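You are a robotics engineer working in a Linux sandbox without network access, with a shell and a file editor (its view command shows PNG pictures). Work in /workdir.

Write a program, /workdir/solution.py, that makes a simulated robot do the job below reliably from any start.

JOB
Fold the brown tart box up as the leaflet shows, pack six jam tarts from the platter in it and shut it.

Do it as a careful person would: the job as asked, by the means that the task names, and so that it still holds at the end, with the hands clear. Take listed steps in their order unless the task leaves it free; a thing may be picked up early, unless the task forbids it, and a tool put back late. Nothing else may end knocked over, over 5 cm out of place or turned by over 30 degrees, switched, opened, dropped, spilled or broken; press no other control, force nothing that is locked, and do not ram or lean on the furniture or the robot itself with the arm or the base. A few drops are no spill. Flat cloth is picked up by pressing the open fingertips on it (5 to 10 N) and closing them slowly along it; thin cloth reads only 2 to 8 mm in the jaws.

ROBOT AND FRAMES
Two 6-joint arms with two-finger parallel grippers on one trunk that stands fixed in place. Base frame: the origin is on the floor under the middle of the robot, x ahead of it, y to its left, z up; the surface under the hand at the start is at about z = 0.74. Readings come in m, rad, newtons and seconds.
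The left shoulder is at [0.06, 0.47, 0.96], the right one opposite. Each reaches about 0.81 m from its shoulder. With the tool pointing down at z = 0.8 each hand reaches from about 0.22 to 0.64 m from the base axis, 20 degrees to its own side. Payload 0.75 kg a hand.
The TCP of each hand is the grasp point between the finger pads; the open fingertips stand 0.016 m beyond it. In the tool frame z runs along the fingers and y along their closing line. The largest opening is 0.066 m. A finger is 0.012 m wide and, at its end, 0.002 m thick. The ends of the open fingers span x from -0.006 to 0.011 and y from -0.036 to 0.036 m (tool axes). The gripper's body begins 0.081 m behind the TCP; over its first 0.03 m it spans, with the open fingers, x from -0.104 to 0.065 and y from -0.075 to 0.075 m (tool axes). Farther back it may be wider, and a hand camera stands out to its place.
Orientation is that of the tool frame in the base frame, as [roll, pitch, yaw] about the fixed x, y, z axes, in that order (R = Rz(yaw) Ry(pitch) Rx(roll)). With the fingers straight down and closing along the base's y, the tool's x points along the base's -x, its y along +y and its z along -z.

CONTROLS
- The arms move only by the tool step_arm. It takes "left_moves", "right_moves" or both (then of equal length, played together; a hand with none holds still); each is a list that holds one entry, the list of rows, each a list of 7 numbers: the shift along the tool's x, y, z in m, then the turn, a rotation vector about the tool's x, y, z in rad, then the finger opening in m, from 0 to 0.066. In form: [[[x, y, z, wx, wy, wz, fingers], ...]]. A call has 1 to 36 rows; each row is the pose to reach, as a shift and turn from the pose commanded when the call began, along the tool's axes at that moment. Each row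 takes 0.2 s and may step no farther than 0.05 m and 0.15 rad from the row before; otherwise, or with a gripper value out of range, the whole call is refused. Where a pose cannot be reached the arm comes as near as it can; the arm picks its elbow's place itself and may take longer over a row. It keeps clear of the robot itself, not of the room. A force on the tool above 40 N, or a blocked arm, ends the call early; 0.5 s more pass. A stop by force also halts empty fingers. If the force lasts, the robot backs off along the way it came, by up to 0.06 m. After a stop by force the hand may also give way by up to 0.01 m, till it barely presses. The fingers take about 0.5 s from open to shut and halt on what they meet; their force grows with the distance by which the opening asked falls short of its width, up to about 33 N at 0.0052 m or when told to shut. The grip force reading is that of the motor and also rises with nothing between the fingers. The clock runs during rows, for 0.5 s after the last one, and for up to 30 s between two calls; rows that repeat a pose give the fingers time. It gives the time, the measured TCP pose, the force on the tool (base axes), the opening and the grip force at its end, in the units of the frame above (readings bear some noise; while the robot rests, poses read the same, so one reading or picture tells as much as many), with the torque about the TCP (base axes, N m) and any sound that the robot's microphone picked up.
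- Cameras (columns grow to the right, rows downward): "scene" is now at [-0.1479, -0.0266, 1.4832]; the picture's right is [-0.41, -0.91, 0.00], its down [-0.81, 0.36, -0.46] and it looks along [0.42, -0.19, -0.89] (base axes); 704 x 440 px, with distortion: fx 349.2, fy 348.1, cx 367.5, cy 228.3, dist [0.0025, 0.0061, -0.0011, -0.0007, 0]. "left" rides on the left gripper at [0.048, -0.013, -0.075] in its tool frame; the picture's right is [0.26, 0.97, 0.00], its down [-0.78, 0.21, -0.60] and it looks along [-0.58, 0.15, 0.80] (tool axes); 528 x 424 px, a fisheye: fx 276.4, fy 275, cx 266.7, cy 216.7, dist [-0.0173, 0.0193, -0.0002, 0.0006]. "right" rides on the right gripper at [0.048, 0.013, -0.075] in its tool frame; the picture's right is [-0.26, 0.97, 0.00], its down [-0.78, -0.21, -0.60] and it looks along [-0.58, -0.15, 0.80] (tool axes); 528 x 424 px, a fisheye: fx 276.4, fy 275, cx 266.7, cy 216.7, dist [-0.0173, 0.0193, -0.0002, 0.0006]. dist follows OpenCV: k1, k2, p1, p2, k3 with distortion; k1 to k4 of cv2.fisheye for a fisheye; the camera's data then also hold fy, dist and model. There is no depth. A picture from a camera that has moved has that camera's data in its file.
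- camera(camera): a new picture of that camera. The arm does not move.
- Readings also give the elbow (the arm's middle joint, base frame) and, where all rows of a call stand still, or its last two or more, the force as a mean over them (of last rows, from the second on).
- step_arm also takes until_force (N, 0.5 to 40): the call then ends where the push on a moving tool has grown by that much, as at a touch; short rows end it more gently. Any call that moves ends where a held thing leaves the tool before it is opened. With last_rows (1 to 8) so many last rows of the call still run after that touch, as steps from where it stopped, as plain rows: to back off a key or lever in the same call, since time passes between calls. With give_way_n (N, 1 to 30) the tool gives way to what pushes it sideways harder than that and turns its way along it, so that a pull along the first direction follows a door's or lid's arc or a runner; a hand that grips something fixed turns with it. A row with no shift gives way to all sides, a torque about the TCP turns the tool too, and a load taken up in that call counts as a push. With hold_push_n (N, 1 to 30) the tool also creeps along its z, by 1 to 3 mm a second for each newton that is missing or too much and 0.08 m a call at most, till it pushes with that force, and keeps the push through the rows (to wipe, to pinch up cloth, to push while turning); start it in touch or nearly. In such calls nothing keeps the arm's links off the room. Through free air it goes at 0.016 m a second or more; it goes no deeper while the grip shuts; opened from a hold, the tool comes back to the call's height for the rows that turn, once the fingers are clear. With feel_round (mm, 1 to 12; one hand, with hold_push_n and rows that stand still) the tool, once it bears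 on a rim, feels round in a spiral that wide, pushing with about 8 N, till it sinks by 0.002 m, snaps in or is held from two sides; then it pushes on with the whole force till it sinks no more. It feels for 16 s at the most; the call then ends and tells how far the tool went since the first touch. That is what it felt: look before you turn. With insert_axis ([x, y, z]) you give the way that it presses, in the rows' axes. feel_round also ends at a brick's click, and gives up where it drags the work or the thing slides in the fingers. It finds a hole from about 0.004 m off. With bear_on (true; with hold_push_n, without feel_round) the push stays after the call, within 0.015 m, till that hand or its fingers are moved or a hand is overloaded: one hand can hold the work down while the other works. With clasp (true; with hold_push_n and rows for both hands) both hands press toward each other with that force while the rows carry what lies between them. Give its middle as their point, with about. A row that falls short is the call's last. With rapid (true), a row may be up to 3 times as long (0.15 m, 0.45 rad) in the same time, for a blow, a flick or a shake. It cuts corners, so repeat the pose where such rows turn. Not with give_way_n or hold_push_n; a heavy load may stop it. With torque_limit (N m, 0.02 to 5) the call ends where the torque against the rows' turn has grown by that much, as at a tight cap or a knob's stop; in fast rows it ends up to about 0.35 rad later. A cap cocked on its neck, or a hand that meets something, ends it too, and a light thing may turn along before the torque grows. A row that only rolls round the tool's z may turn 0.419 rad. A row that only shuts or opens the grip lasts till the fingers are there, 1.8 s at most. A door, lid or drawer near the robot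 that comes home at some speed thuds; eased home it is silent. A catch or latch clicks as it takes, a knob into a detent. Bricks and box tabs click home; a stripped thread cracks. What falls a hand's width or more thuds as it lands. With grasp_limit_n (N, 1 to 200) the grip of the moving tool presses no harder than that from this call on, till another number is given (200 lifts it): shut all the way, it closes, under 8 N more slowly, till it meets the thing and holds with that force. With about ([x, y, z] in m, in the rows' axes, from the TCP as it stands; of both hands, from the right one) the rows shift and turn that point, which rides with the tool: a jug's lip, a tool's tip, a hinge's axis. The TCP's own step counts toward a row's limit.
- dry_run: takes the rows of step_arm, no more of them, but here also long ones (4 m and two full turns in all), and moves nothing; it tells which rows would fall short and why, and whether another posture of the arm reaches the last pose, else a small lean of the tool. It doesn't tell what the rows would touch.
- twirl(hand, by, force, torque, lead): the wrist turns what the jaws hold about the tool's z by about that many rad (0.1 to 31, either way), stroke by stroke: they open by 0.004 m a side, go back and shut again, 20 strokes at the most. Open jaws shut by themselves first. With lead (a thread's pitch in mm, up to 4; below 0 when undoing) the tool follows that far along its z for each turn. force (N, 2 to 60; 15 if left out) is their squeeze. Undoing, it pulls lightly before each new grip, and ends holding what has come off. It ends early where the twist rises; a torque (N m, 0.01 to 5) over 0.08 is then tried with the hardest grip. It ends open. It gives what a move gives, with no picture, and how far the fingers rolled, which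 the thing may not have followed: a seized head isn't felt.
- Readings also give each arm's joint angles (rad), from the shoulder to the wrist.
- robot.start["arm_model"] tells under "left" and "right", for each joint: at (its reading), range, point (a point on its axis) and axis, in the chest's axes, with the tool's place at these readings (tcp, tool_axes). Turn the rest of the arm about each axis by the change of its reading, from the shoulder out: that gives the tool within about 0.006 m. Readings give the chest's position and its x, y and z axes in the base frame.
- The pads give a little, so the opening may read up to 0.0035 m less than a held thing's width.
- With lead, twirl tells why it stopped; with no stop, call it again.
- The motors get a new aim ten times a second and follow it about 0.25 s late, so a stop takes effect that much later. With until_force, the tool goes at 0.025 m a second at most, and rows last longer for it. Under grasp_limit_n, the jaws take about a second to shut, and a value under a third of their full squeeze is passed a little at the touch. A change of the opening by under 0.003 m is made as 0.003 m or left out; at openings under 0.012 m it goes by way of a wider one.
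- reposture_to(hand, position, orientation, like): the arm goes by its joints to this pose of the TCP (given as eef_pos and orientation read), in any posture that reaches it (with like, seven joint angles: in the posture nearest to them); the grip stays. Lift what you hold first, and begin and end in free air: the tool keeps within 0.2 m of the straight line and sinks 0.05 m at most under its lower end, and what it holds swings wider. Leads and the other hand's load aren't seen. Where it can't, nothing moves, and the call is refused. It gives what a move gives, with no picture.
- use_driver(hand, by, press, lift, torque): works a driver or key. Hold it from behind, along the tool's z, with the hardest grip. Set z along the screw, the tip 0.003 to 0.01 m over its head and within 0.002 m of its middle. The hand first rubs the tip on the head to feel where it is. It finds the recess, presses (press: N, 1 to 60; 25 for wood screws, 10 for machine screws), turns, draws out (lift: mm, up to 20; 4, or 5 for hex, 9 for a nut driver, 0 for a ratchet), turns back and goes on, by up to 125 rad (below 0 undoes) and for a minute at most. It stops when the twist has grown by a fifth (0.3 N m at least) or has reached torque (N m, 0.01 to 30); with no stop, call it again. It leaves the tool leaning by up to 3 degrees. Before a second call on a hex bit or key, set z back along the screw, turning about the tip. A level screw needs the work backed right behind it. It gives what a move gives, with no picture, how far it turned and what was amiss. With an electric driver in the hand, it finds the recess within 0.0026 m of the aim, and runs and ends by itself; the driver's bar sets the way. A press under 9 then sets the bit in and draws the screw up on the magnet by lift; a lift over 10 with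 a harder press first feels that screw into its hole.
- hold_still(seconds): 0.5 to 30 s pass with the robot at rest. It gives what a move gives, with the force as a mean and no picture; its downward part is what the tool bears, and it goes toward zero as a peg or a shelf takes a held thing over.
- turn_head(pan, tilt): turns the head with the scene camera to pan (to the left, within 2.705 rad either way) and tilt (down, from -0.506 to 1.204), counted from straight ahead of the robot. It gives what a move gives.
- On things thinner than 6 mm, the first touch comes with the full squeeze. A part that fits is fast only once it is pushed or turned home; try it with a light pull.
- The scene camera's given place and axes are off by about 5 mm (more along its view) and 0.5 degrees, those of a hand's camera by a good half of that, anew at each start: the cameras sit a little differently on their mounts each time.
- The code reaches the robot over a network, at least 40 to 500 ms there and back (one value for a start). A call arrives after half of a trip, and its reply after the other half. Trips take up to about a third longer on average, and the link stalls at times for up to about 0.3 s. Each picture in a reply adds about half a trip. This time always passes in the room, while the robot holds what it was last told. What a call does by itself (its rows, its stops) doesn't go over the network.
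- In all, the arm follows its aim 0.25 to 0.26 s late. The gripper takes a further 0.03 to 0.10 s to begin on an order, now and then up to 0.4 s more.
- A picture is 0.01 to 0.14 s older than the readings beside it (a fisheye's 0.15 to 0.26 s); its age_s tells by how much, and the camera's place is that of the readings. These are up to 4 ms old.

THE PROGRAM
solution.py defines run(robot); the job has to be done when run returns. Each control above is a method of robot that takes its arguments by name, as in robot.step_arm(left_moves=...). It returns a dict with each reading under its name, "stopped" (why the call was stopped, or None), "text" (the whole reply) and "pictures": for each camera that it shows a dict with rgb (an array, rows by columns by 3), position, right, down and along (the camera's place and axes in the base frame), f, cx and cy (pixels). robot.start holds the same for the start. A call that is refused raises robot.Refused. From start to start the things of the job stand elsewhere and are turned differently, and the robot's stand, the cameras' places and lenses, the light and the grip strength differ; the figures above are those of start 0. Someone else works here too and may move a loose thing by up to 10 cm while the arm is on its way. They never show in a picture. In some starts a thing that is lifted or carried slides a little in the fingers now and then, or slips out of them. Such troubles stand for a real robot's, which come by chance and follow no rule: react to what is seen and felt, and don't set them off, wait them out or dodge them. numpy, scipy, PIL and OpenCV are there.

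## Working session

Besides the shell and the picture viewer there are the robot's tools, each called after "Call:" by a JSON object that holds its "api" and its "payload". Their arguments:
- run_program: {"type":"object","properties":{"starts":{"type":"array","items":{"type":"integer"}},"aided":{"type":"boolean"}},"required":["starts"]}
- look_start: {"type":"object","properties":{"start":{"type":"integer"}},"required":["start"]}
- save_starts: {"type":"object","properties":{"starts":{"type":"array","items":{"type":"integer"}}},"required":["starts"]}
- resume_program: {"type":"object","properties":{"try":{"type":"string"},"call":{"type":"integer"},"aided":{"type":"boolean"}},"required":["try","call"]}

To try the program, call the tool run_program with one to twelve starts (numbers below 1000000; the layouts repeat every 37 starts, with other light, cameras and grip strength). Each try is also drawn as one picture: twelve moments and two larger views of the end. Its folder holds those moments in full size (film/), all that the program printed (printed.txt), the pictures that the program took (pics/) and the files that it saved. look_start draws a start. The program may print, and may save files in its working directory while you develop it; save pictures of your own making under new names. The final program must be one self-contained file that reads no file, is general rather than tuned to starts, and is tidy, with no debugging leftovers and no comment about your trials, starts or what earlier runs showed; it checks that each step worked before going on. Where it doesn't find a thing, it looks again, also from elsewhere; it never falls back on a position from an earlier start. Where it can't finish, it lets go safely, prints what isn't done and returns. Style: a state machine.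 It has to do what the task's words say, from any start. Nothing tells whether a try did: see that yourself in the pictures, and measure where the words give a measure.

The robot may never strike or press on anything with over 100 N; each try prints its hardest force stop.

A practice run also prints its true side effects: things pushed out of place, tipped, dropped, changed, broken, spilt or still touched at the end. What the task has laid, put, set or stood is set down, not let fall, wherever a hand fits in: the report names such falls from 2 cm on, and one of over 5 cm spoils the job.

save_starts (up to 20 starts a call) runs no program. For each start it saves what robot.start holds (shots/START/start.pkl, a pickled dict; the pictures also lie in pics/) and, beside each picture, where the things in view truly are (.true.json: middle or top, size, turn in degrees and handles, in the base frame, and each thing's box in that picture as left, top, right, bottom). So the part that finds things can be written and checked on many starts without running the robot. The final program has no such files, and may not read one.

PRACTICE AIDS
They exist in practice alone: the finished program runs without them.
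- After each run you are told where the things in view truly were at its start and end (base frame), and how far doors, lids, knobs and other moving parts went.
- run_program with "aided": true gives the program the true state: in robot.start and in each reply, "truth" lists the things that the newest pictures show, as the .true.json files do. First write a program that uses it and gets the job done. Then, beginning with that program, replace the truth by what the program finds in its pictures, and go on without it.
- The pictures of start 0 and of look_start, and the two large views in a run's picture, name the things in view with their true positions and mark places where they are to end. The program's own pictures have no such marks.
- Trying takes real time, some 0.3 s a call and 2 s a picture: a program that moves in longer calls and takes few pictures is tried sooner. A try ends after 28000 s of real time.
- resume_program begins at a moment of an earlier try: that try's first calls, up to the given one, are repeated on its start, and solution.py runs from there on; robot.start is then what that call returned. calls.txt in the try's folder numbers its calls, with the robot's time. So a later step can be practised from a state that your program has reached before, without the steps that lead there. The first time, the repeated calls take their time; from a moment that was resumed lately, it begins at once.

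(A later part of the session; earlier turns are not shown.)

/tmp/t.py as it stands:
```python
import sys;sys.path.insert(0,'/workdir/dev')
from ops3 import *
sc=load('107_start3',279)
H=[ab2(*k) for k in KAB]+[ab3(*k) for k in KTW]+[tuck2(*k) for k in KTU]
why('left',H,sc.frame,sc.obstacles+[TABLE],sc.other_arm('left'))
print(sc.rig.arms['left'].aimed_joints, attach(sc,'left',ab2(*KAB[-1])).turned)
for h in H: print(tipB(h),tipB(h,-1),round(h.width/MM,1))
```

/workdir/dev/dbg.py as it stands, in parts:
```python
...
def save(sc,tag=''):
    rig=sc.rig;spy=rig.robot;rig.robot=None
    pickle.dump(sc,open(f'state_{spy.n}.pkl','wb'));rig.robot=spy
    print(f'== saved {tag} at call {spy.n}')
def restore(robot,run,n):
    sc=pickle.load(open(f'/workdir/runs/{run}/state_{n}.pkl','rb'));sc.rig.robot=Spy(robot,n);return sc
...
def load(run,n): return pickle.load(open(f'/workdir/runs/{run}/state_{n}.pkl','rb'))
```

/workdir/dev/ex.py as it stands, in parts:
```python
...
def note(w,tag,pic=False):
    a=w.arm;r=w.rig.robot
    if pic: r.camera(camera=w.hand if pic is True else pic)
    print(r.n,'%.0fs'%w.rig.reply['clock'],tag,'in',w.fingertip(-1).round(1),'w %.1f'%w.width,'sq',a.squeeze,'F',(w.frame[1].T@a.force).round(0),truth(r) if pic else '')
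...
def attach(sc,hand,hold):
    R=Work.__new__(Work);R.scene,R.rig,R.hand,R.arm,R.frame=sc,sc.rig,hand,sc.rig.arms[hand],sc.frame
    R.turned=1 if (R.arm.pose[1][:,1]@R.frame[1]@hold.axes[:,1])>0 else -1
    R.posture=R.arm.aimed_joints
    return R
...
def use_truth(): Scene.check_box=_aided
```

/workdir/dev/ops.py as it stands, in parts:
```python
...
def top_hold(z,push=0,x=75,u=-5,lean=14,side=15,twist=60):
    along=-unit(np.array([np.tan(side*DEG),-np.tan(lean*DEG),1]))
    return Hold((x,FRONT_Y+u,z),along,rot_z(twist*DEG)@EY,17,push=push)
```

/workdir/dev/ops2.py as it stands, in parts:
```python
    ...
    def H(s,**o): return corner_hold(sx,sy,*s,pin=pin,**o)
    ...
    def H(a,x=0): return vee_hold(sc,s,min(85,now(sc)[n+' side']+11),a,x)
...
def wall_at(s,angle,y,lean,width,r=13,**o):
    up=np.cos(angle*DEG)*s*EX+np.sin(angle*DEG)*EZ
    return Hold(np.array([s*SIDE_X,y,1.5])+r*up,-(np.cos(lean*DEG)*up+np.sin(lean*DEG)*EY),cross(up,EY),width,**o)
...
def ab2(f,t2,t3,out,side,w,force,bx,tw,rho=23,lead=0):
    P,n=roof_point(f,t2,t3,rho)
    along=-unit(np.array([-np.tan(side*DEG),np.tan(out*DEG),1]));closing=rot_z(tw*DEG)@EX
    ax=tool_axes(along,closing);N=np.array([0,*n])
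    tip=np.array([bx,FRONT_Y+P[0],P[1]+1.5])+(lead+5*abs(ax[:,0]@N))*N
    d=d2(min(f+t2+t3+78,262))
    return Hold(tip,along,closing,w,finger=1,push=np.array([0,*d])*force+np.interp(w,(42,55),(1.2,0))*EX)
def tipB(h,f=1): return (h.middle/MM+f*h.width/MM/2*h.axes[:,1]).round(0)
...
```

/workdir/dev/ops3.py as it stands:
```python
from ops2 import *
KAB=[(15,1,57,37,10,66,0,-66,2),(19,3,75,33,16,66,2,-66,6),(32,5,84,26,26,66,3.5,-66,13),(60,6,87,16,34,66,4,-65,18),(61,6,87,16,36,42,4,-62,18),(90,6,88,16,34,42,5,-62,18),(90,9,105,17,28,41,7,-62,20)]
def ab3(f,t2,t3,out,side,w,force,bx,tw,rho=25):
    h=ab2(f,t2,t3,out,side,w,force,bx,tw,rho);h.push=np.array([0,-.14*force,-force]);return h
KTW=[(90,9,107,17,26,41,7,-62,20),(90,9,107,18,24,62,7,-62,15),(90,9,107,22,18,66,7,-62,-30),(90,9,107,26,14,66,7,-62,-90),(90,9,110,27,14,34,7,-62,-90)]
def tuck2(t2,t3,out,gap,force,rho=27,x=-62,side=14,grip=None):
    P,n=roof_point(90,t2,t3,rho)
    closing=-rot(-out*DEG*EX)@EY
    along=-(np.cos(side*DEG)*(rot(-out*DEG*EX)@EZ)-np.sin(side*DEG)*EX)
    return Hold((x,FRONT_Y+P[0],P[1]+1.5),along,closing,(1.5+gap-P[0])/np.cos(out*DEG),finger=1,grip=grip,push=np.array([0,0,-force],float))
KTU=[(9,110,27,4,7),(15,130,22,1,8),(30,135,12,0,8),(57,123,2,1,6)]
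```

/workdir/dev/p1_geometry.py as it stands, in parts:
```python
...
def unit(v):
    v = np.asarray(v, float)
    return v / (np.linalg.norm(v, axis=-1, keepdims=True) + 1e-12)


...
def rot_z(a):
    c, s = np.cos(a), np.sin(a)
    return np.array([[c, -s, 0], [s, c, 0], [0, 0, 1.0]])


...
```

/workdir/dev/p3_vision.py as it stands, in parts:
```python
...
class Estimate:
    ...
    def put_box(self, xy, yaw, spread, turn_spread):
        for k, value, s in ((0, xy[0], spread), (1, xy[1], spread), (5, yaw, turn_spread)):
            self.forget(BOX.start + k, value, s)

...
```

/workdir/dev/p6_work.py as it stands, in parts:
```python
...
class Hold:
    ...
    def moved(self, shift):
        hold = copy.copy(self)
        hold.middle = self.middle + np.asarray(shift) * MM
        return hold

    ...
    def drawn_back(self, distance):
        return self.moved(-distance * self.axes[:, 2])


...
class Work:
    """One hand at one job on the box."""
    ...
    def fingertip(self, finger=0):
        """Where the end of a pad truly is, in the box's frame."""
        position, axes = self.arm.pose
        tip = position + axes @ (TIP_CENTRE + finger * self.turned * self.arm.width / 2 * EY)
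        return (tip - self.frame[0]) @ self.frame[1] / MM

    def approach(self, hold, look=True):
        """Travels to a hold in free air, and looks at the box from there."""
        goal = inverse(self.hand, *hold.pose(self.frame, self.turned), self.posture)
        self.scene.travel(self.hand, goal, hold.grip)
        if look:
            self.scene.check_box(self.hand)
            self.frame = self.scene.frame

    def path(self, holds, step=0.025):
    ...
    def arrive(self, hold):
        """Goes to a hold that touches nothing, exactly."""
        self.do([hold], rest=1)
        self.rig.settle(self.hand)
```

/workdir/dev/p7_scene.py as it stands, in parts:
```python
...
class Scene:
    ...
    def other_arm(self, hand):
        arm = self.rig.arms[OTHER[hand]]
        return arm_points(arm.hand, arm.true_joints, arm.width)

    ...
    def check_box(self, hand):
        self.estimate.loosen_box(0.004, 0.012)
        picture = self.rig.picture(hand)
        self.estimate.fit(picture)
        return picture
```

```bash
cd /workdir/dev; sed -i 's/^KTU=.*/KTU=[(9,110,27,4,7,27,-62,14),(15,130,22,1,8,27,-62,18),(30,135,12,0,8,27,-62,25),(57,123,3,1,6,27,-62,30)]/' ops3.py; python /tmp/t.py | head -4
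cat > /workdir/solution.py <<'E'
import sys;sys.path.insert(0,'/workdir/dev')
from ops3 import *
def run(robot):
    sc=restore(robot,'107_start3',276);r=sc.rig.robot;e=sc.estimate;use_truth()
    w=attach(sc,'left',ab2(*KAB[-1]))
    for a,b in zip(KTW,KTW[1:]):
        w.do([ab3(*k) for k in [a]+mix(a,b,5)],rest=1);note(w,'%s B %s want %s'%(b[3:6],w.fingertip(1).round(0),tipB(ab3(*b))),True)
    save(sc)
    for a,b in zip(KTU,KTU[1:]):
        w.do([tuck2(*k) for k in [a]+mix(a,b,5)],12,rest=1);note(w,'%s B %s want %s'%(b[:3],w.fingertip(1).round(0),tipB(tuck2(*b))),True);save(sc)
    w.do([tuck2(*KTU[-1],grip=0)]*4,12,rest=1);note(w,'squeeze',True);save(sc)
    note(w,'scene','scene')
E
```

```text
left 1 reach 0.578 q4 0.26..1.04 margin [1.77 0.12 0.5  2.08 1.15 0.76] gaps [-10.8   73.25 177.17 219.5  162.01 171.1  108.1   90.23  10.61] other 109
left 1 reach 0.578 q4 -1.04..-0.26 margin [ 1.77  0.12  0.5  -0.82  0.79 -0.6 ] gaps [-10.8   73.25 177.17 219.5  162.01 171.1  108.1   90.23  10.61] other 109
left -1 reach 0.581 q4 0.24..1.05 margin [ 1.77  0.11  0.47  2.01  1.14 -0.63] gaps [ 10.97  69.34 173.23 218.61 142.33 139.68 107.13  82.32  10.61] other 113
left -1 reach 0.581 q4 -1.05..-0.24 margin [ 1.77  0.11  0.47 -0.84  0.78  0.74] gaps [ 10.97  69.34 173.23 218.61 142.33 139.68 107.13  82.32  10.61] other 113
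```

```bash
cd /workdir/dev; sed -i 's/^KTU=.*/KTU=[(9,110,27,4,7,27,-62,14),(15,130,22,1,8,27,-62,15),(30,135,13,0,8,27,-62,18),(57,123,5,1,6,27,-62,21)]/' ops3.py; python /tmp/t.py | head -1
```

```text
left 1 reach 0.584 q4 0.26..1.08 margin [1.77 0.11 0.43 2.08 1.11 0.76] gaps [  9.94  73.25 177.17 219.5  162.01 171.1  108.1   90.23  10.85] other 107
```

Call:
{"api": "resume_program", "payload": {"try": "107_start3", "call": 276, "aided": true}}

```text
start 3: the program ran to its end; ended at 469 s after 17 calls; force stops 0; side effects: tart box front is still touched; tart box inner is still touched; tart box left side is still touched; picture: runs/109_start3/film.png
truly, at the start (base frame, m): brown tart box middle [0.439, -0.214, 0.742], turned 173.0 degrees; jam tart middle [0.573, 0.11, 0.761], turned 18.0 degrees; brown tart box inside top [0.438, -0.215, 0.743], turned 173.0 degrees; jam tart middle [0.577, 0.196, 0.761], turned 42.0 degrees; jam tart middle [0.566, 0.018, 0.761], turned 32.0 degrees; jam tart middle [0.491, 0.204, 0.761], turned 78.0 degrees; jam tart middle [0.486, 0.11, 0.761], turned 1.0 degrees; jam tart middle [0.483, 0.027, 0.761], turned 43.0 degrees; brown tart box front wall middle [0.454, -0.091, 0.742], turned to -0.1 degrees (shut 90.0, open 0.0); brown tart box right front ear middle [0.338, -0.074, 0.742], turned to 0.0 degrees (shut 90.0, open 0.0); brown tart box wall top middle [0.458, -0.067, 0.742], turned to -0.0 degrees (shut 90.0, open 0.0); brown tart box right side middle [0.321, -0.198, 0.742], turned to 0.0 degrees (shut 90.0, open 0.0); brown tart box inner wall middle [0.461, -0.042, 0.742], turned to -0.0 degrees (shut 90.0, open 0.0); brown tart box left front ear middle [0.572, -0.104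, 0.742], turned to 0.0 degrees (shut 90.0, open 0.0); brown tart box left side middle [0.556, -0.229, 0.742], turned to 0.0 degrees (shut 90.0, open 0.0); platter middle [0.529, 0.111, 0.745], turned -3.0 degrees
truly, at the end (base frame, m): brown tart box middle [0.409, -0.207, 0.741], turned 174.0 degrees; jam tart middle [0.574, 0.114, 0.761], turned 17.0 degrees; brown tart box inside top [0.409, -0.208, 0.743], turned 174.0 degrees; jam tart middle [0.579, 0.2, 0.761], turned 41.0 degrees; jam tart middle [0.565, 0.023, 0.761], turned 31.0 degrees; jam tart middle [0.493, 0.209, 0.761], turned 77.0 degrees; jam tart middle [0.487, 0.116, 0.761], turned 1.0 degrees; jam tart middle [0.483, 0.033, 0.761], turned 43.0 degrees; brown tart box right front ear middle [0.349, -0.102, 0.765], turned to 89.9 degrees (shut 90.0, open 0.0); brown tart box left side middle [0.505, -0.217, 0.763], turned to 90.7 degrees (shut 90.0, open 0.0); brown tart box left back ear middle [0.47, -0.313, 0.763], turned to 88.1 degrees (shut 90.0, open 0.0); brown tart box wall top middle [0.419, -0.108, 0.788], turned to 27.8 degrees (shut 90.0, open 0.0); brown tart box inner wall middle [0.418, -0.118, 0.771], turned to 126.8 degrees (shut 90.0, open 0.0); brown tart box front wall middle [0.419, -0.106, 0.763], turned to 90.5 degrees (shut 90.0, open 0.0); brown tart box right side middle [0.312, -0.197, 0.763], turned to 86.4 degrees (shut 90.0, open 0.0); brown tart box back wall middle [0.397, -0.327, 0.751], turned to 25.1 degrees (shut 90.0, open 0.0)
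truly, parts that move: brown tart box front wall turns from 90 (shut) to 0 (open) degrees: -0.1 at the start, -0.1 to 90.5 on the way, 90.5 at the end; brown tart box right front ear turns from 90 (shut) to 0 (open) degrees: 0 at the start, 0 to 90.5 on the way, 89.9 at the end; brown tart box wall top turns from 90 (shut) to 0 (open) degrees: -0 at the start, -0 to 27.8 on the way, 27.8 at the end; brown tart box right side turns from 90 (shut) to 0 (open) degrees: 0 at the start, 0 to 86.4 on the way, 86.4 at the end; brown tart box inner wall turns from 90 (shut) to 0 (open) degrees: -0 at the start, -0 to 126.8 on the way, 126.8 at the end; brown tart box left front ear turns from 90 (shut) to 0 (open) degrees: 0 at the start, 0 to 66.7 on the way, 66.7 at the end; brown tart box left side turns from 90 (shut) to 0 (open) degrees: 0 at the start, 0 to 90.7 on the way, 90.7 at the end; brown tart box right back ear turns from 90 (shut) to 0 (open) degrees: 90 at the start, 90 to 90 on the way, 90 at the end
278 448s (18, 24, 62) B [-64.  73.  50.] want [-62.  76.  45.] in [-119.1   51.1   32.5] w 61.7 sq 1.4 F [ 2. -6.  4.] far side=90.5 near front ear=88.6 far back ear=88.2 near side=80.9 inner=101.3 top=8.7 front=85.4 back=25.1 box=[0.408, -0.21] -5.0 tilt 0
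280 452s (22, 18, 66) B [-67.  72.  49.] want [-62.  76.  44.] in [-119.7   97.5   21.1] w 65.0 sq 1.7 F [ 1. -5.  3.] near front ear=88.6 far side=90.6 far back ear=88.2 near side=80.8 top=8.7 inner=101.1 front=85.5 back=25.1 box=[0.408, -0.209] -5.0 tilt 0
282 455s (26, 14, 66) B [-68.  70.  47.] want [-62.  77.  43.] in [-60.2 128.9  19.2] w 65.3 sq 2.5 F [-2.  1.  8.] near front ear=88.8 far side=90.6 far back ear=88.2 top=8.7 front=86.7 inner=105.3 near side=81.5 back=25.1 box=[0.408, -0.209] -5.0 tilt 0
284 458s (27, 14, 34) B [-66.  75.  42.] want [-62.  78.  41.] in [-62.  106.   27.1] w 34.5 sq 0.5 F [-3.  4.  5.] near front ear=89.5 far side=90.6 far back ear=88.2 top=9.2 inner=114.1 front=89.6 near side=82.3 back=25.1 box=[0.409, -0.207] -6.0 tilt 0
== saved  at call 284
286 460s (15, 130, 22) B [-65.  76.  36.] want [-62.  83.  30.] in [-64.8 100.8  26.2] w 26.7 sq 10.1 F [-5.  5. 12.] near front ear=89.5 far side=90.7 far back ear=88.2 top=12.7 inner=119.0 front=89.8 near side=83.3 back=25.1 box=[0.409, -0.207] -6.0 tilt 0
== saved  at call 286
288 464s (30, 135, 13) B [-66.  79.  32.] want [-62.  90.  25.] in [-65.6 100.8  27. ] w 22.0 sq 9.4 F [-4.  4. 11.] near front ear=89.7 far side=90.7 far back ear=88.2 top=19.2 inner=124.6 front=90.2 near side=85.1 back=25.1 box=[0.409, -0.207] -6.0 tilt 0
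== saved  at call 288
290 466s (57, 123, 5) B [-66.  83.  29.] want [-62.  94.  21.] in [-66.2 100.5  26.8] w 17.7 sq 9.1 F [-3.  6.  8.] near front ear=89.8 far side=90.7 far back ear=88.2 top=27.3 inner=126.3 front=90.5 near side=86.1 back=25.1 box=[0.409, -0.207] -6.0 tilt 0
== saved  at call 290
292 468s squeeze in [-66.2 100.5  26.7] w 17.5 sq 9.7 F [-2.  2.  9.] near front ear=89.8 far side=90.7 far back ear=88.2 top=27.7 inner=126.7 front=90.5 near side=86.4 back=25.1 box=[0.409, -0.207] -6.0 tilt 0
== saved  at call 292
293 468s scene in [-66.2 100.5  26.7] w 17.5 sq 9.7 F [-2.  2.  9.] near front ear=89.9 far side=90.7 far back ear=88.1 top=27.7 inner=126.7 front=90.5 near side=86.4 back=25.1 box=[0.409, -0.207] -6.0 tilt 0
```

```bash
cd /workdir/dev; cat > /workdir/solution.py <<'E'
import sys;sys.path.insert(0,'/workdir/dev')
from ops3 import *
def run(robot):
    sc=restore(robot,'109_start3',292);r=sc.rig.robot;e=sc.estimate;use_truth()
    w=attach(sc,'left',tuck2(*KTU[-1]));H=lambda ang,p=36: wall_at(1,ang,-35,-18,3,grip=0,push=p);R=attach(sc,'right',H(91));op=wall_at(1,84,-35,-18,26)
    k=(57,123,4,1,6,22,-62,21)
    w.do([tuck2(*k,grip=19)]*2+[tuck2(*k,grip=0)]*5,rest=1);note(w,'firm',True);save(sc)
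    R.do([H(90,18),H(90,0)]+[op]*3+[op.drawn_back(70)],rest=1);note(R,'let go',True)
    T=lambda z,p=0: top_hold(z,p,x=30,u=-4,lean=6,side=0,twist=90)
    why('right',[T(100),T(45)],sc.frame,sc.obstacles,sc.other_arm('right'))
    t=Work(sc,'right',[T(100),T(45)])
    t.approach(T(100),look=False);t.arrive(T(58));note(t,'over','left');save(sc)
    w.do([tuck2(*k,grip=14)]*2+[tuck2(*k,grip=0)]*5,8,rest=1);note(w,'light',True);save(sc)
    for p in (20,35,50):
        t.do([T(46,p)]*2,rest=2);note(t,'press %d'%p,'left');save(sc)
E
cat > /tmp/t.py <<'E'
import sys;sys.path.insert(0,'/workdir/dev')
from ops3 import *
sc=load('109_start3',292)
for x in (10,30,50):
  T=lambda z,p=0: top_hold(z,p,x=x,u=-4,lean=6,side=0,twist=90)
  why('right',[T(100),T(45)],sc.frame,[SHOULDER_PLATE],sc.other_arm('right'))
E
python /tmp/t.py
```

```text
right 1 reach 0.511 q4 0.98..1.11 margin [2.29 0.51 1.03 2.97 1.08 2.28] gaps [164.47] other -3
right 1 reach 0.511 q4 -1.11..-0.98 margin [ 2.29  0.51  1.03 -0.01  0.72  0.66] gaps [164.47] other -3
right -1 reach 0.505 q4 0.96..1.09 margin [2.3  0.52 1.07 2.96 1.1  0.68] gaps [164.34] other -3
right -1 reach 0.505 q4 -1.09..-0.96 margin [ 2.3   0.52  1.07 -0.01  0.74  2.27] gaps [164.34] other -3
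right 1 reach 0.524 q4 1.02..1.15 margin [2.32 0.46 0.95 2.97 1.04 2.26] gaps [168.84] other -1
right 1 reach 0.524 q4 -1.15..-1.02 margin [ 2.32  0.46  0.95 -0.01  0.68  0.69] gaps [168.84] other -1
right -1 reach 0.518 q4 1.00..1.13 margin [2.33 0.48 0.98 2.96 1.06 0.7 ] gaps [171.04] other -2
right -1 reach 0.518 q4 -1.13..-1.00 margin [ 2.33  0.48  0.98 -0.01  0.7   2.24] gaps [171.04] other -2
right 1 reach 0.538 q4 1.07..1.19 margin [2.35 0.42 0.85 2.97 1.   2.23] gaps [162.89] other 9
right 1 reach 0.538 q4 -1.19..-1.07 margin [ 2.35  0.42  0.85 -0.01  0.64  0.71] gaps [162.89] other 9
right -1 reach 0.532 q4 1.05..1.17 margin [2.36 0.44 0.89 2.96 1.02 0.73] gaps [165.29] other 8
right -1 reach 0.532 q4 -1.17..-1.05 margin [ 2.36  0.44  0.89 -0.01  0.66  2.22] gaps [165.29] other 8
```

```bash
cd /workdir/dev; sed -i 's/top_hold(z,p,x=30,u=-4,lean=6,side=0,twist=90)/top_hold(z,p,x=45,u=-4,lean=6,side=10,twist=90)/' ../solution.py; sed -i 's/side=0/side=10/; s/(10,30,50)/(45,)/' /tmp/t.py; python /tmp/t.py
```

```text
right 1 reach 0.561 q4 1.28..1.40 margin [2.39 0.32 0.67 2.85 0.79 2.16] gaps [150.44] other 23
right 1 reach 0.561 q4 -1.40..-1.28 margin [2.39 0.32 0.67 0.11 0.43 0.78] gaps [150.44] other 23
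right -1 reach 0.555 q4 1.26..1.38 margin [2.4  0.34 0.72 2.85 0.81 0.79] gaps [153.31] other 23
right -1 reach 0.555 q4 -1.38..-1.26 margin [2.4  0.34 0.72 0.11 0.45 2.14] gaps [153.31] other 23
```

Call:
{"api": "resume_program", "payload": {"try": "109_start3", "call": 292, "aided": true}}

```text
start 3: the program ran to its end; ended at 492 s after 19 calls; force stops 0; side effects: tart box front is still touched; tart box inner is still touched; picture: runs/110_start3/film.png
truly, at the start (base frame, m): brown tart box middle [0.439, -0.214, 0.742], turned 173.0 degrees; jam tart middle [0.573, 0.11, 0.761], turned 18.0 degrees; brown tart box inside top [0.438, -0.215, 0.743], turned 173.0 degrees; jam tart middle [0.577, 0.196, 0.761], turned 42.0 degrees; jam tart middle [0.566, 0.018, 0.761], turned 32.0 degrees; jam tart middle [0.491, 0.204, 0.761], turned 78.0 degrees; jam tart middle [0.486, 0.11, 0.761], turned 1.0 degrees; jam tart middle [0.483, 0.027, 0.761], turned 43.0 degrees; brown tart box front wall middle [0.454, -0.091, 0.742], turned to -0.1 degrees (shut 90.0, open 0.0); brown tart box right front ear middle [0.338, -0.074, 0.742], turned to 0.0 degrees (shut 90.0, open 0.0); brown tart box wall top middle [0.458, -0.067, 0.742], turned to -0.0 degrees (shut 90.0, open 0.0); brown tart box right side middle [0.321, -0.198, 0.742], turned to 0.0 degrees (shut 90.0, open 0.0); brown tart box inner wall middle [0.461, -0.042, 0.742], turned to -0.0 degrees (shut 90.0, open 0.0); brown tart box left front ear middle [0.572, -0.104, 0.742], turned to 0.0 degrees (shut 90.0, open 0.0); brown tart box left side middle [0.556, -0.229, 0.742], turned to 0.0 degrees (shut 90.0, open 0.0); platter middle [0.529, 0.111, 0.745], turned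 -3.0 degrees
truly, at the end (base frame, m): brown tart box middle [0.411, -0.206, 0.741], turned 174.0 degrees; jam tart middle [0.574, 0.114, 0.761], turned 17.0 degrees; brown tart box inside top [0.41, -0.208, 0.743], turned 174.0 degrees; jam tart middle [0.579, 0.2, 0.761], turned 41.0 degrees; jam tart middle [0.565, 0.023, 0.761], turned 31.0 degrees; jam tart middle [0.493, 0.209, 0.761], turned 77.0 degrees; jam tart middle [0.487, 0.116, 0.761], turned 1.0 degrees; jam tart middle [0.483, 0.033, 0.761], turned 43.0 degrees; brown tart box right front ear middle [0.352, -0.101, 0.764], turned to 89.7 degrees (shut 90.0, open 0.0); brown tart box left front ear middle [0.491, -0.116, 0.764], turned to 89.7 degrees (shut 90.0, open 0.0); brown tart box inner wall middle [0.421, -0.113, 0.767], turned to 115.6 degrees (shut 90.0, open 0.0); brown tart box front wall middle [0.422, -0.105, 0.763], turned to 90.1 degrees (shut 90.0, open 0.0); brown tart box wall top middle [0.422, -0.109, 0.786], turned to 60.6 degrees (shut 90.0, open 0.0); brown tart box left side middle [0.507, -0.217, 0.763], turned to 87.7 degrees (shut 90.0, open 0.0); brown tart box right side middle [0.314, -0.196, 0.763], turned to 87.7 degrees (shut 90.0, open 0.0); brown tart box left back ear middle [0.472, -0.313, 0.764], turned to 88.1 degrees (shut 90.0, open 0.0)
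truly, parts that move: brown tart box front wall turns from 90 (shut) to 0 (open) degrees: -0.1 at the start, -0.1 to 90.7 on the way, 90.1 at the end; brown tart box right front ear turns from 90 (shut) to 0 (open) degrees: 0 at the start, 0 to 90.1 on the way, 89.7 at the end; brown tart box wall top turns from 90 (shut) to 0 (open) degrees: -0 at the start, -0 to 60.6 on the way, 60.6 at the end; brown tart box right side turns from 90 (shut) to 0 (open) degrees: 0 at the start, 0 to 87.7 on the way, 87.7 at the end; brown tart box inner wall turns from 90 (shut) to 0 (open) degrees: -0 at the start, -0 to 126.7 on the way, 115.6 at the end; brown tart box left front ear turns from 90 (shut) to 0 (open) degrees: 0 at the start, 0 to 90.1 on the way, 89.7 at the end; brown tart box left side turns from 90 (shut) to 0 (open) degrees: 0 at the start, 0 to 90.8 on the way, 87.7 at the end; brown tart box left back ear turns from 90 (shut) to 0 (open) degrees: 88.2 at the start, 88.1 to 88.2 on the way, 88.1 at the end
294 471s firm in [-66.4 100.8  26.7] w 9.5 sq 32.6 F [-1.  0.  7.] far side=90.8 far back ear=88.1 top=48.8 inner=125.1 front=90.7 near side=87.2 back=25.1 far front ear=90.1 box=[0.409, -0.206] -6.0 tilt 0
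== saved  at call 294
296 474s let go in [118.4 -56.1  79.6] w 25.7 sq 0.2 F [ 0.  1. -2.] top=53.2 inner=123.2 front=90.7 far back ear=88.1 far side=90.8 near side=87.3 back=25.1 far front ear=90.0 box=[0.409, -0.207] -7.0 tilt 0
right 1 reach 0.561 q4 1.28..1.40 margin [2.39 0.32 0.67 2.85 0.79 2.16] gaps [150.44  91.34 165.21 225.71 113.87 228.76 161.8  108.31] other 23
right 1 reach 0.561 q4 -1.40..-1.28 margin [2.39 0.32 0.67 0.11 0.43 0.78] gaps [150.44  91.34 165.21 225.71 113.87 228.76 161.8  108.31] other 23
right -1 reach 0.555 q4 1.26..1.38 margin [2.4  0.34 0.72 2.85 0.81 0.79] gaps [153.31  91.34 186.39 261.3  118.38 264.41 182.1  109.24] other 23
right -1 reach 0.555 q4 -1.38..-1.26 margin [2.4  0.34 0.72 0.11 0.45 2.14] gaps [153.31  91.34 186.39 261.3  118.38 264.41 182.1  109.24] other 23
303 482s over in [52.7 97.6 56.4] w 16.8 sq 0.0 F [-4. -4.  0.] near front ear=90.0 top=55.6 far front ear=90.0 inner=122.2 front=90.7 near side=87.3 far side=90.8 far back ear=88.1 box=[0.409, -0.208] -7.0 tilt 1
== saved  at call 303
305 486s light in [-66.1 103.4  26.9] w 12.5 sq 6.3 F [-2.  4.  0.] near front ear=89.8 top=45.8 far front ear=89.8 inner=121.6 front=90.4 near side=87.1 far side=87.1 far back ear=88.1 box=[0.409, -0.205] -7.0 tilt 0
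== saved  at call 305
307 488s press 20 in [53.7 97.3 49.2] w 15.8 sq 0.0 F [-1. -3. 18.] near front ear=89.6 far front ear=89.6 top=49.8 inner=119.3 front=90.0 near side=87.2 far side=87.2 far back ear=88.1 box=[0.409, -0.205] -7.0 tilt 0
== saved  at call 307
309 490s press 35 in [58.9 94.9 47.3] w 16.5 sq 0.1 F [ 0. -2. 20.] near front ear=90.1 far front ear=89.9 top=59.8 inner=114.7 front=90.4 near side=87.4 far side=87.6 far back ear=88.1 box=[0.41, -0.205] -7.0 tilt 0
== saved  at call 309
311 492s press 50 in [44.9 79.7  6.4] w 16.8 sq 0.0 F [-2. -2.  1.] near front ear=89.7 far front ear=89.7 inner=115.6 front=90.1 top=60.6 far side=87.7 near side=87.7 far back ear=88.1 box=[0.411, -0.206] -6.0 tilt 0
== saved  at call 311
```

```bash
cd /workdir/dev; cat >> ops3.py <<'E'
def ridge(z,p=0,x=48,u=-4.5,lean=-2,side=6,twist=58,w=12):
    along=-unit(np.array([np.tan(side*DEG),-np.tan(lean*DEG),1]))
    return Hold((x,FRONT_Y+u,z),along,rot_z(twist*DEG)@EY,w,push=p)
E
cat > /workdir/solution.py <<'E'
import sys;sys.path.insert(0,'/workdir/dev')
from ops3 import *
def run(robot):
    sc=restore(robot,'110_start3',303);r=sc.rig.robot;e=sc.estimate;use_truth()
    w=attach(sc,'left',tuck2(*KTU[-1]));t=attach(sc,'right',top_hold(58,0,x=45,u=-4,lean=6,side=10,twist=90))
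    k=(57,123,4,1,6,22,-62,21)
    e.put_box(np.array([.409,-.208])+GAUGE,-7*DEG,.002,.01);t.frame=sc.frame
    t.arrive(ridge(58));note(t,'over %s'%t.fingertip().round(1),'right')
    w.do([tuck2(*k,grip=8)]*6,rest=1);note(w,'light',True);save(sc)
    off=np.zeros(3)
    for p in (12,22,30,37,44,50):
        t.do([ridge(48,p).moved(off)]*2,rest=1);tip=t.fingertip();note(t,'press %d %s'%(p,tip.round(1)),'left');save(sc)
        off[:2]-=.8*(tip-ridge(48).middle/MM)[:2]
        if tip[2]<40: break
E
cat > /tmp/t.py <<'E'
import sys;sys.path.insert(0,'/workdir/dev')
from ops3 import *
sc=load('110_start3',303)
for tw in (58,122):
  why('right',[ridge(100,twist=tw),ridge(45,twist=tw)],sc.frame,[SHOULDER_PLATE],sc.other_arm('right'))
print(attach(sc,'right',top_hold(58,0,x=45,u=-4,lean=6,side=10,twist=90)).turned)
E
python /tmp/t.py
```

```text
right 1 reach 0.574 q4 1.38..1.50 margin [2.34 0.27 0.55 3.   0.69 2.83] gaps [142.87] other 16
right 1 reach 0.574 q4 -1.50..-1.38 margin [ 2.34  0.27  0.55 -0.04  0.33  0.13] gaps [142.87] other 16
right -1 reach 0.566 q4 1.34..1.47 margin [2.34 0.31 0.62 3.   0.72 0.13] gaps [148.1] other 16
right -1 reach 0.566 q4 -1.47..-1.34 margin [ 2.34  0.31  0.62 -0.04  0.36  2.82] gaps [148.1] other 16
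right 1 reach 0.571 q4 1.36..1.49 margin [2.33 0.28 0.58 3.   0.7  1.71] gaps [144.95] other 15
right 1 reach 0.571 q4 -1.49..-1.36 margin [ 2.33  0.28  0.58 -0.04  0.34  1.24] gaps [144.95] other 15
right -1 reach 0.569 q4 1.36..1.48 margin [2.35 0.29 0.6  3.   0.71 1.26] gaps [146.13] other 16
right -1 reach 0.569 q4 -1.48..-1.36 margin [ 2.35  0.29  0.6  -0.04  0.35  1.7 ] gaps [146.13] other 16
-1
```

```bash
cd /workdir/dev; sed -i 's/side=6,twist=58,w=12/side=6,twist=122,w=12/' ops3.py
```

```text
(no output)
```

Call:
{"api": "resume_program", "payload": {"try": "110_start3", "call": 303, "aided": true}}

```text
start 3: the program ran to its end; ended at 498 s after 16 calls; force stops 0; side effects: tart box front is still touched; tart box roll is still touched; tart box inner is still touched; tart box right side is still touched; picture: runs/111_start3/film.png
truly, at the start (base frame, m): brown tart box middle [0.439, -0.214, 0.742], turned 173.0 degrees; jam tart middle [0.573, 0.11, 0.761], turned 18.0 degrees; brown tart box inside top [0.438, -0.215, 0.743], turned 173.0 degrees; jam tart middle [0.577, 0.196, 0.761], turned 42.0 degrees; jam tart middle [0.566, 0.018, 0.761], turned 32.0 degrees; jam tart middle [0.491, 0.204, 0.761], turned 78.0 degrees; jam tart middle [0.486, 0.11, 0.761], turned 1.0 degrees; jam tart middle [0.483, 0.027, 0.761], turned 43.0 degrees; brown tart box front wall middle [0.454, -0.091, 0.742], turned to -0.1 degrees (shut 90.0, open 0.0); brown tart box right front ear middle [0.338, -0.074, 0.742], turned to 0.0 degrees (shut 90.0, open 0.0); brown tart box wall top middle [0.458, -0.067, 0.742], turned to -0.0 degrees (shut 90.0, open 0.0); brown tart box right side middle [0.321, -0.198, 0.742], turned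 to 0.0 degrees (shut 90.0, open 0.0); brown tart box inner wall middle [0.461, -0.042, 0.742], turned to -0.0 degrees (shut 90.0, open 0.0); brown tart box left front ear middle [0.572, -0.104, 0.742], turned to 0.0 degrees (shut 90.0, open 0.0); brown tart box left side middle [0.556, -0.229, 0.742], turned to 0.0 degrees (shut 90.0, open 0.0); platter middle [0.529, 0.111, 0.745], turned -3.0 degrees
truly, at the end (base frame, m): brown tart box middle [0.409, -0.206, 0.742], turned 173.0 degrees; jam tart middle [0.574, 0.114, 0.761], turned 17.0 degrees; brown tart box inside top [0.409, -0.208, 0.743], turned 173.0 degrees; jam tart middle [0.579, 0.2, 0.761], turned 41.0 degrees; jam tart middle [0.565, 0.023, 0.761], turned 31.0 degrees; jam tart middle [0.493, 0.209, 0.761], turned 77.0 degrees; jam tart middle [0.487, 0.116, 0.761], turned 1.0 degrees; jam tart middle [0.483, 0.033, 0.761], turned 43.0 degrees; brown tart box right front ear middle [0.35, -0.101, 0.764], turned to 90.0 degrees (shut 90.0, open 0.0); brown tart box wall top middle [0.42, -0.109, 0.786], turned to 59.8 degrees (shut 90.0, open 0.0); brown tart box inner wall middle [0.42, -0.112, 0.767], turned to 119.0 degrees (shut 90.0, open 0.0); brown tart box front wall middle [0.421, -0.106, 0.763], turned to 90.6 degrees (shut 90.0, open 0.0); brown tart box right side middle [0.312, -0.195, 0.763], turned to 87.6 degrees (shut 90.0, open 0.0); brown tart box left side middle [0.506, -0.218, 0.763], turned to 87.7 degrees (shut 90.0, open 0.0); brown tart box left back ear middle [0.47, -0.313, 0.764], turned to 88.1 degrees (shut 90.0, open 0.0); brown tart box right back ear middle [0.325, -0.295, 0.764], turned to 89.9 degrees (shut 90.0, open 0.0)
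truly, parts that move: brown tart box front wall turns from 90 (shut) to 0 (open) degrees: -0.1 at the start, -0.1 to 90.7 on the way, 90.6 at the end; brown tart box right front ear turns from 90 (shut) to 0 (open) degrees: 0 at the start, 0 to 90 on the way, 90 at the end; brown tart box wall top turns from 90 (shut) to 0 (open) degrees: -0 at the start, -0 to 59.8 on the way, 59.8 at the end; brown tart box right side turns from 90 (shut) to 0 (open) degrees: 0 at the start, 0 to 87.6 on the way, 87.6 at the end; brown tart box inner wall turns from 90 (shut) to 0 (open) degrees: -0 at the start, -0 to 126.7 on the way, 119 at the end; brown tart box left front ear turns from 90 (shut) to 0 (open) degrees: 0 at the start, 0 to 0 on the way, 0 at the end; brown tart box left side turns from 90 (shut) to 0 (open) degrees: 0 at the start, 0 to 90.8 on the way, 87.7 at the end; brown tart box left back ear turns from 90 (shut) to 0 (open) degrees: 88.2 at the start, 88.1 to 88.2 on the way, 88.1 at the end
305 485s over [48.4 97.1 57.6] in [ 53.3 100.3  57. ] w 11.8 sq 0.1 F [-3. -4. -0.] near front ear=90.0 top=56.0 inner=122.1 front=90.7 near side=87.3 far side=90.8 far back ear=88.1 near back ear=89.9 box=[0.409, -0.208] -7.0 tilt 1
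307 488s light in [-66.2 101.5  27. ] w 9.5 sq 18.2 F [-1.  3.  0.] near front ear=89.9 top=52.0 inner=122.4 front=90.6 near side=87.2 far side=87.2 far back ear=88.1 near back ear=89.9 box=[0.409, -0.206] -7.0 tilt 1
== saved  at call 307
309 490s press 12 [48.9 97.9 50.9] in [ 53.7 101.   50.3] w 11.5 sq 0.1 F [-3. -2.  9.] near front ear=89.9 top=53.6 inner=121.6 front=90.6 near side=87.3 far side=87.4 far back ear=88.1 near back ear=89.9 box=[0.409, -0.206] -7.0 tilt 1
== saved  at call 309
311 492s press 22 [48.8 97.9 50.7] in [ 53.7 100.9  50.2] w 11.5 sq 0.1 F [ 2.  1. 14.] near front ear=89.9 top=54.5 inner=121.1 front=90.6 near side=87.4 far side=87.5 far back ear=88.1 near back ear=89.9 box=[0.409, -0.206] -7.0 tilt 1
== saved  at call 311
313 493s press 30 [48.8 97.5 50.6] in [ 53.7 100.6  50.1] w 11.5 sq 0.2 F [ 0. -1. 19.] near front ear=89.9 top=55.7 inner=120.8 front=90.6 near side=87.5 far side=87.6 far back ear=88.1 near back ear=89.9 box=[0.409, -0.206] -7.0 tilt 0
== saved  at call 313
315 495s press 37 [49.  97.7 50.6] in [ 53.9 100.7  50.1] w 11.5 sq 0.1 F [ 1.  1. 21.] near front ear=90.0 top=56.7 inner=120.4 front=90.6 near side=87.5 far side=87.6 far back ear=88.1 near back ear=89.9 box=[0.409, -0.206] -7.0 tilt 0
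== saved  at call 315
317 496s press 44 [49.  97.4 50.4] in [ 53.9 100.5  49.9] w 11.5 sq 0.1 F [ 4.  3. 26.] top=57.9 inner=119.9 front=90.6 near side=87.6 far side=87.6 far back ear=88.1 near back ear=89.9 back=25.3 box=[0.409, -0.206] -7.0 tilt 0
== saved  at call 317
319 498s press 50 [49.  97.2 50.3] in [ 53.9 100.3  49.8] w 11.5 sq 0.0 F [ 4.  3. 30.] near front ear=90.0 top=59.6 inner=119.1 front=90.6 near side=87.6 far side=87.7 far back ear=88.1 near back ear=89.9 box=[0.409, -0.206] -7.0 tilt 0
== saved  at call 319
```

```bash
cd /workdir/dev; cat > /workdir/solution.py <<'E'
import sys;sys.path.insert(0,'/workdir/dev')
from ops3 import *
def run(robot):
    sc=restore(robot,'109_start3',290);r=sc.rig.robot;e=sc.estimate;use_truth()
    w=attach(sc,'left',tuck2(*KTU[-1]));H=lambda ang,p=36: wall_at(1,ang,-35,-18,3,grip=0,push=p);R=attach(sc,'right',H(91));op=wall_at(1,84,-35,-18,26)
    k=(57,123,4,1,6,22,-62,21)
    w.do([tuck2(*k,grip=18)]*3,rest=1);note(w,'loose',True)
    R.do([H(90,18),H(90,0)]+[op]*3+[op.drawn_back(70)],rest=1);note(R,'let go',True)
    sc.check_box('left')
    t=Work(sc,'right',[ridge(100),ridge(45)])
    t.approach(ridge(100),look=False);t.arrive(ridge(59));note(t,'over','left');save(sc)
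    off=np.zeros(3)
    for p in (12,25,37,48):
        t.do([ridge(48,p).moved(off)]*2,rest=1);tip=t.fingertip();note(t,'press %d %s'%(p,tip.round(1)),'left')
        off[:2]-=.8*(tip-ridge(48).middle/MM)[:2]
        if tip[2]<40: break
    save(sc)
    t.do([ridge(48,20),ridge(50),ridge(58)],rest=1);note(t,'lifted','left')
    w.do([tuck2(*k,grip=0)]*5,rest=1);note(w,'firm',True);save(sc)
    w.do([tuck2(*k,grip=22)]*4,rest=1);note(w,'open',True);save(sc)
    for p in (12,25,37,48):
        t.do([ridge(46,p).moved(off)]*2,rest=1);tip=t.fingertip();note(t,'press %d %s'%(p,tip.round(1)),'left')
    save(sc)
E
```

```text
(no output)
```

Call:
{"api": "resume_program", "payload": {"try": "109_start3", "call": 290, "aided": true}}

```text
start 3: the program ran to its end; ended at 500 s after 34 calls; force stops 0; side effects: tart box front is still touched; tart box roll is still touched; tart box inner is still touched; picture: runs/112_start3/film.png
truly, at the start (base frame, m): brown tart box middle [0.439, -0.214, 0.742], turned 173.0 degrees; jam tart middle [0.573, 0.11, 0.761], turned 18.0 degrees; brown tart box inside top [0.438, -0.215, 0.743], turned 173.0 degrees; jam tart middle [0.577, 0.196, 0.761], turned 42.0 degrees; jam tart middle [0.566, 0.018, 0.761], turned 32.0 degrees; jam tart middle [0.491, 0.204, 0.761], turned 78.0 degrees; jam tart middle [0.486, 0.11, 0.761], turned 1.0 degrees; jam tart middle [0.483, 0.027, 0.761], turned 43.0 degrees; brown tart box front wall middle [0.454, -0.091, 0.742], turned to -0.1 degrees (shut 90.0, open 0.0); brown tart box right front ear middle [0.338, -0.074, 0.742], turned to 0.0 degrees (shut 90.0, open 0.0); brown tart box wall top middle [0.458, -0.067, 0.742], turned to -0.0 degrees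 (shut 90.0, open 0.0); brown tart box right side middle [0.321, -0.198, 0.742], turned to 0.0 degrees (shut 90.0, open 0.0); brown tart box inner wall middle [0.461, -0.042, 0.742], turned to -0.0 degrees (shut 90.0, open 0.0); brown tart box left front ear middle [0.572, -0.104, 0.742], turned to 0.0 degrees (shut 90.0, open 0.0); brown tart box left side middle [0.556, -0.229, 0.742], turned to 0.0 degrees (shut 90.0, open 0.0); platter middle [0.529, 0.111, 0.745], turned -3.0 degrees
truly, at the end (base frame, m): brown tart box middle [0.407, -0.203, 0.741], turned 172.0 degrees; jam tart middle [0.574, 0.114, 0.761], turned 17.0 degrees; brown tart box inside top [0.406, -0.205, 0.743], turned 172.0 degrees; jam tart middle [0.579, 0.2, 0.761], turned 41.0 degrees; jam tart middle [0.565, 0.023, 0.761], turned 31.0 degrees; jam tart middle [0.493, 0.209, 0.761], turned 77.0 degrees; jam tart middle [0.487, 0.116, 0.761], turned 1.0 degrees; jam tart middle [0.483, 0.033, 0.761], turned 43.0 degrees; brown tart box right front ear middle [0.35, -0.096, 0.765], turned to 89.5 degrees (shut 90.0, open 0.0); brown tart box wall top middle [0.42, -0.104, 0.787], turned to 40.8 degrees (shut 90.0, open 0.0); brown tart box inner wall middle [0.419, -0.116, 0.771], turned to 112.7 degrees (shut 90.0, open 0.0); brown tart box front wall middle [0.421, -0.102, 0.763], turned to 89.1 degrees (shut 90.0, open 0.0); brown tart box right side middle [0.31, -0.189, 0.763], turned to 86.1 degrees (shut 90.0, open 0.0); brown tart box left side middle [0.504, -0.216, 0.763], turned to 86.1 degrees (shut 90.0, open 0.0); brown tart box right back ear middle [0.32, -0.29, 0.764], turned to 89.9 degrees (shut 90.0, open 0.0); brown tart box left back ear middle [0.466, -0.311,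 0.764], turned to 88.1 degrees (shut 90.0, open 0.0)
truly, parts that move: brown tart box front wall turns from 90 (shut) to 0 (open) degrees: -0.1 at the start, -0.1 to 90.6 on the way, 89.1 at the end; brown tart box right front ear turns from 90 (shut) to 0 (open) degrees: 0 at the start, 0 to 89.8 on the way, 89.5 at the end; brown tart box wall top turns from 90 (shut) to 0 (open) degrees: -0 at the start, -0 to 42.8 on the way, 40.8 at the end; brown tart box right side turns from 90 (shut) to 0 (open) degrees: 0 at the start, 0 to 87.5 on the way, 86.1 at the end; brown tart box inner wall turns from 90 (shut) to 0 (open) degrees: -0 at the start, -0 to 127.1 on the way, 112.7 at the end; brown tart box left front ear turns from 90 (shut) to 0 (open) degrees: 0 at the start, 0 to 89.9 on the way, 89.5 at the end; brown tart box left side turns from 90 (shut) to 0 (open) degrees: 0 at the start, 0 to 90.7 on the way, 86.1 at the end; brown tart box left back ear turns from 90 (shut) to 0 (open) degrees: 88.2 at the start, 88.1 to 88.2 on the way, 88.1 at the end
ear side=87.1 far side=87.3 near back ear=90.0 far back ear=88.1 box=[0.408, -0.206] -6.0 tilt 0
306 482s press 25 [48.4 98.5 51.9] in [ 53.1 101.5  51.4] w 11.2 sq 0.1 F [ 1. -0. 18.] far front ear=89.8 top=30.0 inner=126.8 front=90.4 near side=87.1 far side=87.3 near back ear=90.0 far back ear=88.1 box=[0.408, -0.206] -6.0 tilt 0
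308 483s press 37 [48.3 98.4 51.9] in [ 53.1 101.5  51.4] w 11.5 sq 0.0 F [-1. -1. 22.] far front ear=89.8 top=30.3 inner=126.8 front=90.4 near side=87.2 far side=87.3 near back ear=90.0 far back ear=88.1 box=[0.408, -0.206] -6.0 tilt 0
310 485s press 48 [48.4 98.5 51.9] in [ 53.1 101.4  51.4] w 11.2 sq 0.1 F [ 4.  3. 30.] far front ear=89.8 top=31.3 inner=126.5 front=90.4 near side=87.3 far side=87.4 near back ear=90.0 far back ear=88.1 box=[0.408, -0.206] -6.0 tilt 0
== saved  at call 310
312 487s lifted in [ 52.8 100.9  58.8] w 11.8 sq 0.0 F [ 1.  0. -2.] far front ear=89.8 top=27.8 inner=127.1 front=90.4 near side=87.2 far side=87.2 near back ear=89.9 far back ear=88.1 box=[0.408, -0.204] -7.0 tilt 0
314 490s firm in [-66.5 102.9  25.2] w 12.0 sq 26.0 F [-1.  1.  7.] far front ear=89.9 top=42.8 inner=125.6 front=90.6 near side=87.5 far side=87.6 near back ear=89.9 far back ear=88.1 box=[0.403, -0.208] -10.0 tilt 1
== saved  at call 314
316 493s open in [-66.2 107.6  25.8] w 20.5 sq 2.9 F [ 1. -3.  2.] near front ear=89.5 far front ear=89.5 top=34.2 inner=118.0 front=89.3 near side=86.5 far side=86.5 near back ear=89.9 box=[0.407, -0.203] -8.0 tilt 0
== saved  at call 316
318 495s press 12 [47.2 97.2 52.2] in [ 52.3 100.4  51.6] w 12.0 sq 0.2 F [0. 1. 6.] near front ear=89.5 far front ear=89.5 top=34.2 inner=118.0 front=89.4 near side=86.3 far side=86.4 near back ear=89.9 box=[0.407, -0.203] -8.0 tilt 0
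320 496s press 25 [47.4 97.2 52.1] in [ 52.3 100.3  51.6] w 11.5 sq 0.0 F [ 1.  3. 16.] near front ear=89.5 far front ear=89.5 top=34.2 inner=118.0 front=89.4 near side=86.3 far side=86.3 near back ear=89.9 box=[0.407, -0.203] -8.0 tilt 0
322 498s press 37 [47.6 97.4 52. ] in [ 52.3 100.3  51.5] w 11.2 sq 0.1 F [ 1.  2. 25.] near front ear=89.5 far front ear=89.5 top=35.4 inner=117.0 front=89.3 near side=86.3 far side=86.3 near back ear=89.9 box=[0.407, -0.203] -8.0 tilt 0
324 500s press 48 [47.4 96.9 51.8] in [52.3 99.9 51.3] w 11.5 sq 0.0 F [-3. -4. 28.] near front ear=89.5 far front ear=89.5 top=40.8 inner=112.7 front=89.1 near side=86.1 far side=86.1 near back ear=89.9 box=[0.407, -0.203] -8.0 tilt 0
== saved  at call 324
```

```bash
cd /workdir/dev; cat >> ops3.py <<'E'
def clamp(z,w,out=4,side=21,x=-62,grip=None,force=0):
    closing=-rot(-out*DEG*EX)@EY
    along=-(np.cos(side*DEG)*(rot(-out*DEG*EX)@EZ)-np.sin(side*DEG)*EX)
    return Hold((x,FRONT_Y+1.5,z),along,closing,w,finger=-1,grip=grip,push=np.array([0,0,-force],float))
def vp(v,k=.35): return np.array([0,-k*v,-v],float)
E
cat > /workdir/solution.py <<'E'
import sys;sys.path.insert(0,'/workdir/dev')
from ops3 import *
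def run(robot):
    sc=restore(robot,'112_start3',316);r=sc.rig.robot;e=sc.estimate;use_truth()
    e.put_box(np.array([.407,-.203])+GAUGE,-8*DEG,.002,.01)
    w=attach(sc,'left',tuck2(*KTU[-1]));t=attach(sc,'right',ridge(58))
    w.do([clamp(z,21) for z in (22,18,14,11)],rest=2);note(w,'deep',True)
    t.arrive(ridge(57));save(sc)
    for v,u,z in ((6,-4.5,51),(12,-5.5,50),(17,-6.5,49),(22,-7,48),(26,-7.5,47)):
        t.do([ridge(z,vp(v),u=u)]*2,rest=1);tip=t.fingertip();note(t,'press %d %s'%(v,tip.round(1)),'left')
        if tip[2]<40: return
    save(sc)
    t.do([ridge(47.5,vp(14,.2),u=-7)]*2,rest=1);note(t,'eased','left')
    w.do([clamp(11,a) for a in (18,15,12)]+[clamp(11,9.8,grip=0)]*4,rest=1);note(w,'firm',True);save(sc)
    w.do([clamp(11,13)]*3+[clamp(11,9.8,grip=0)]*4,rest=1);note(w,'firm',True);save(sc)
    t.do([ridge(47,vp(26,.2),u=-7)]*2,rest=1);note(t,'hard','left')
    w.do([clamp(11,14)]*3,rest=1);note(w,'open',True);save(sc)
E
```

```text
(no output)
```

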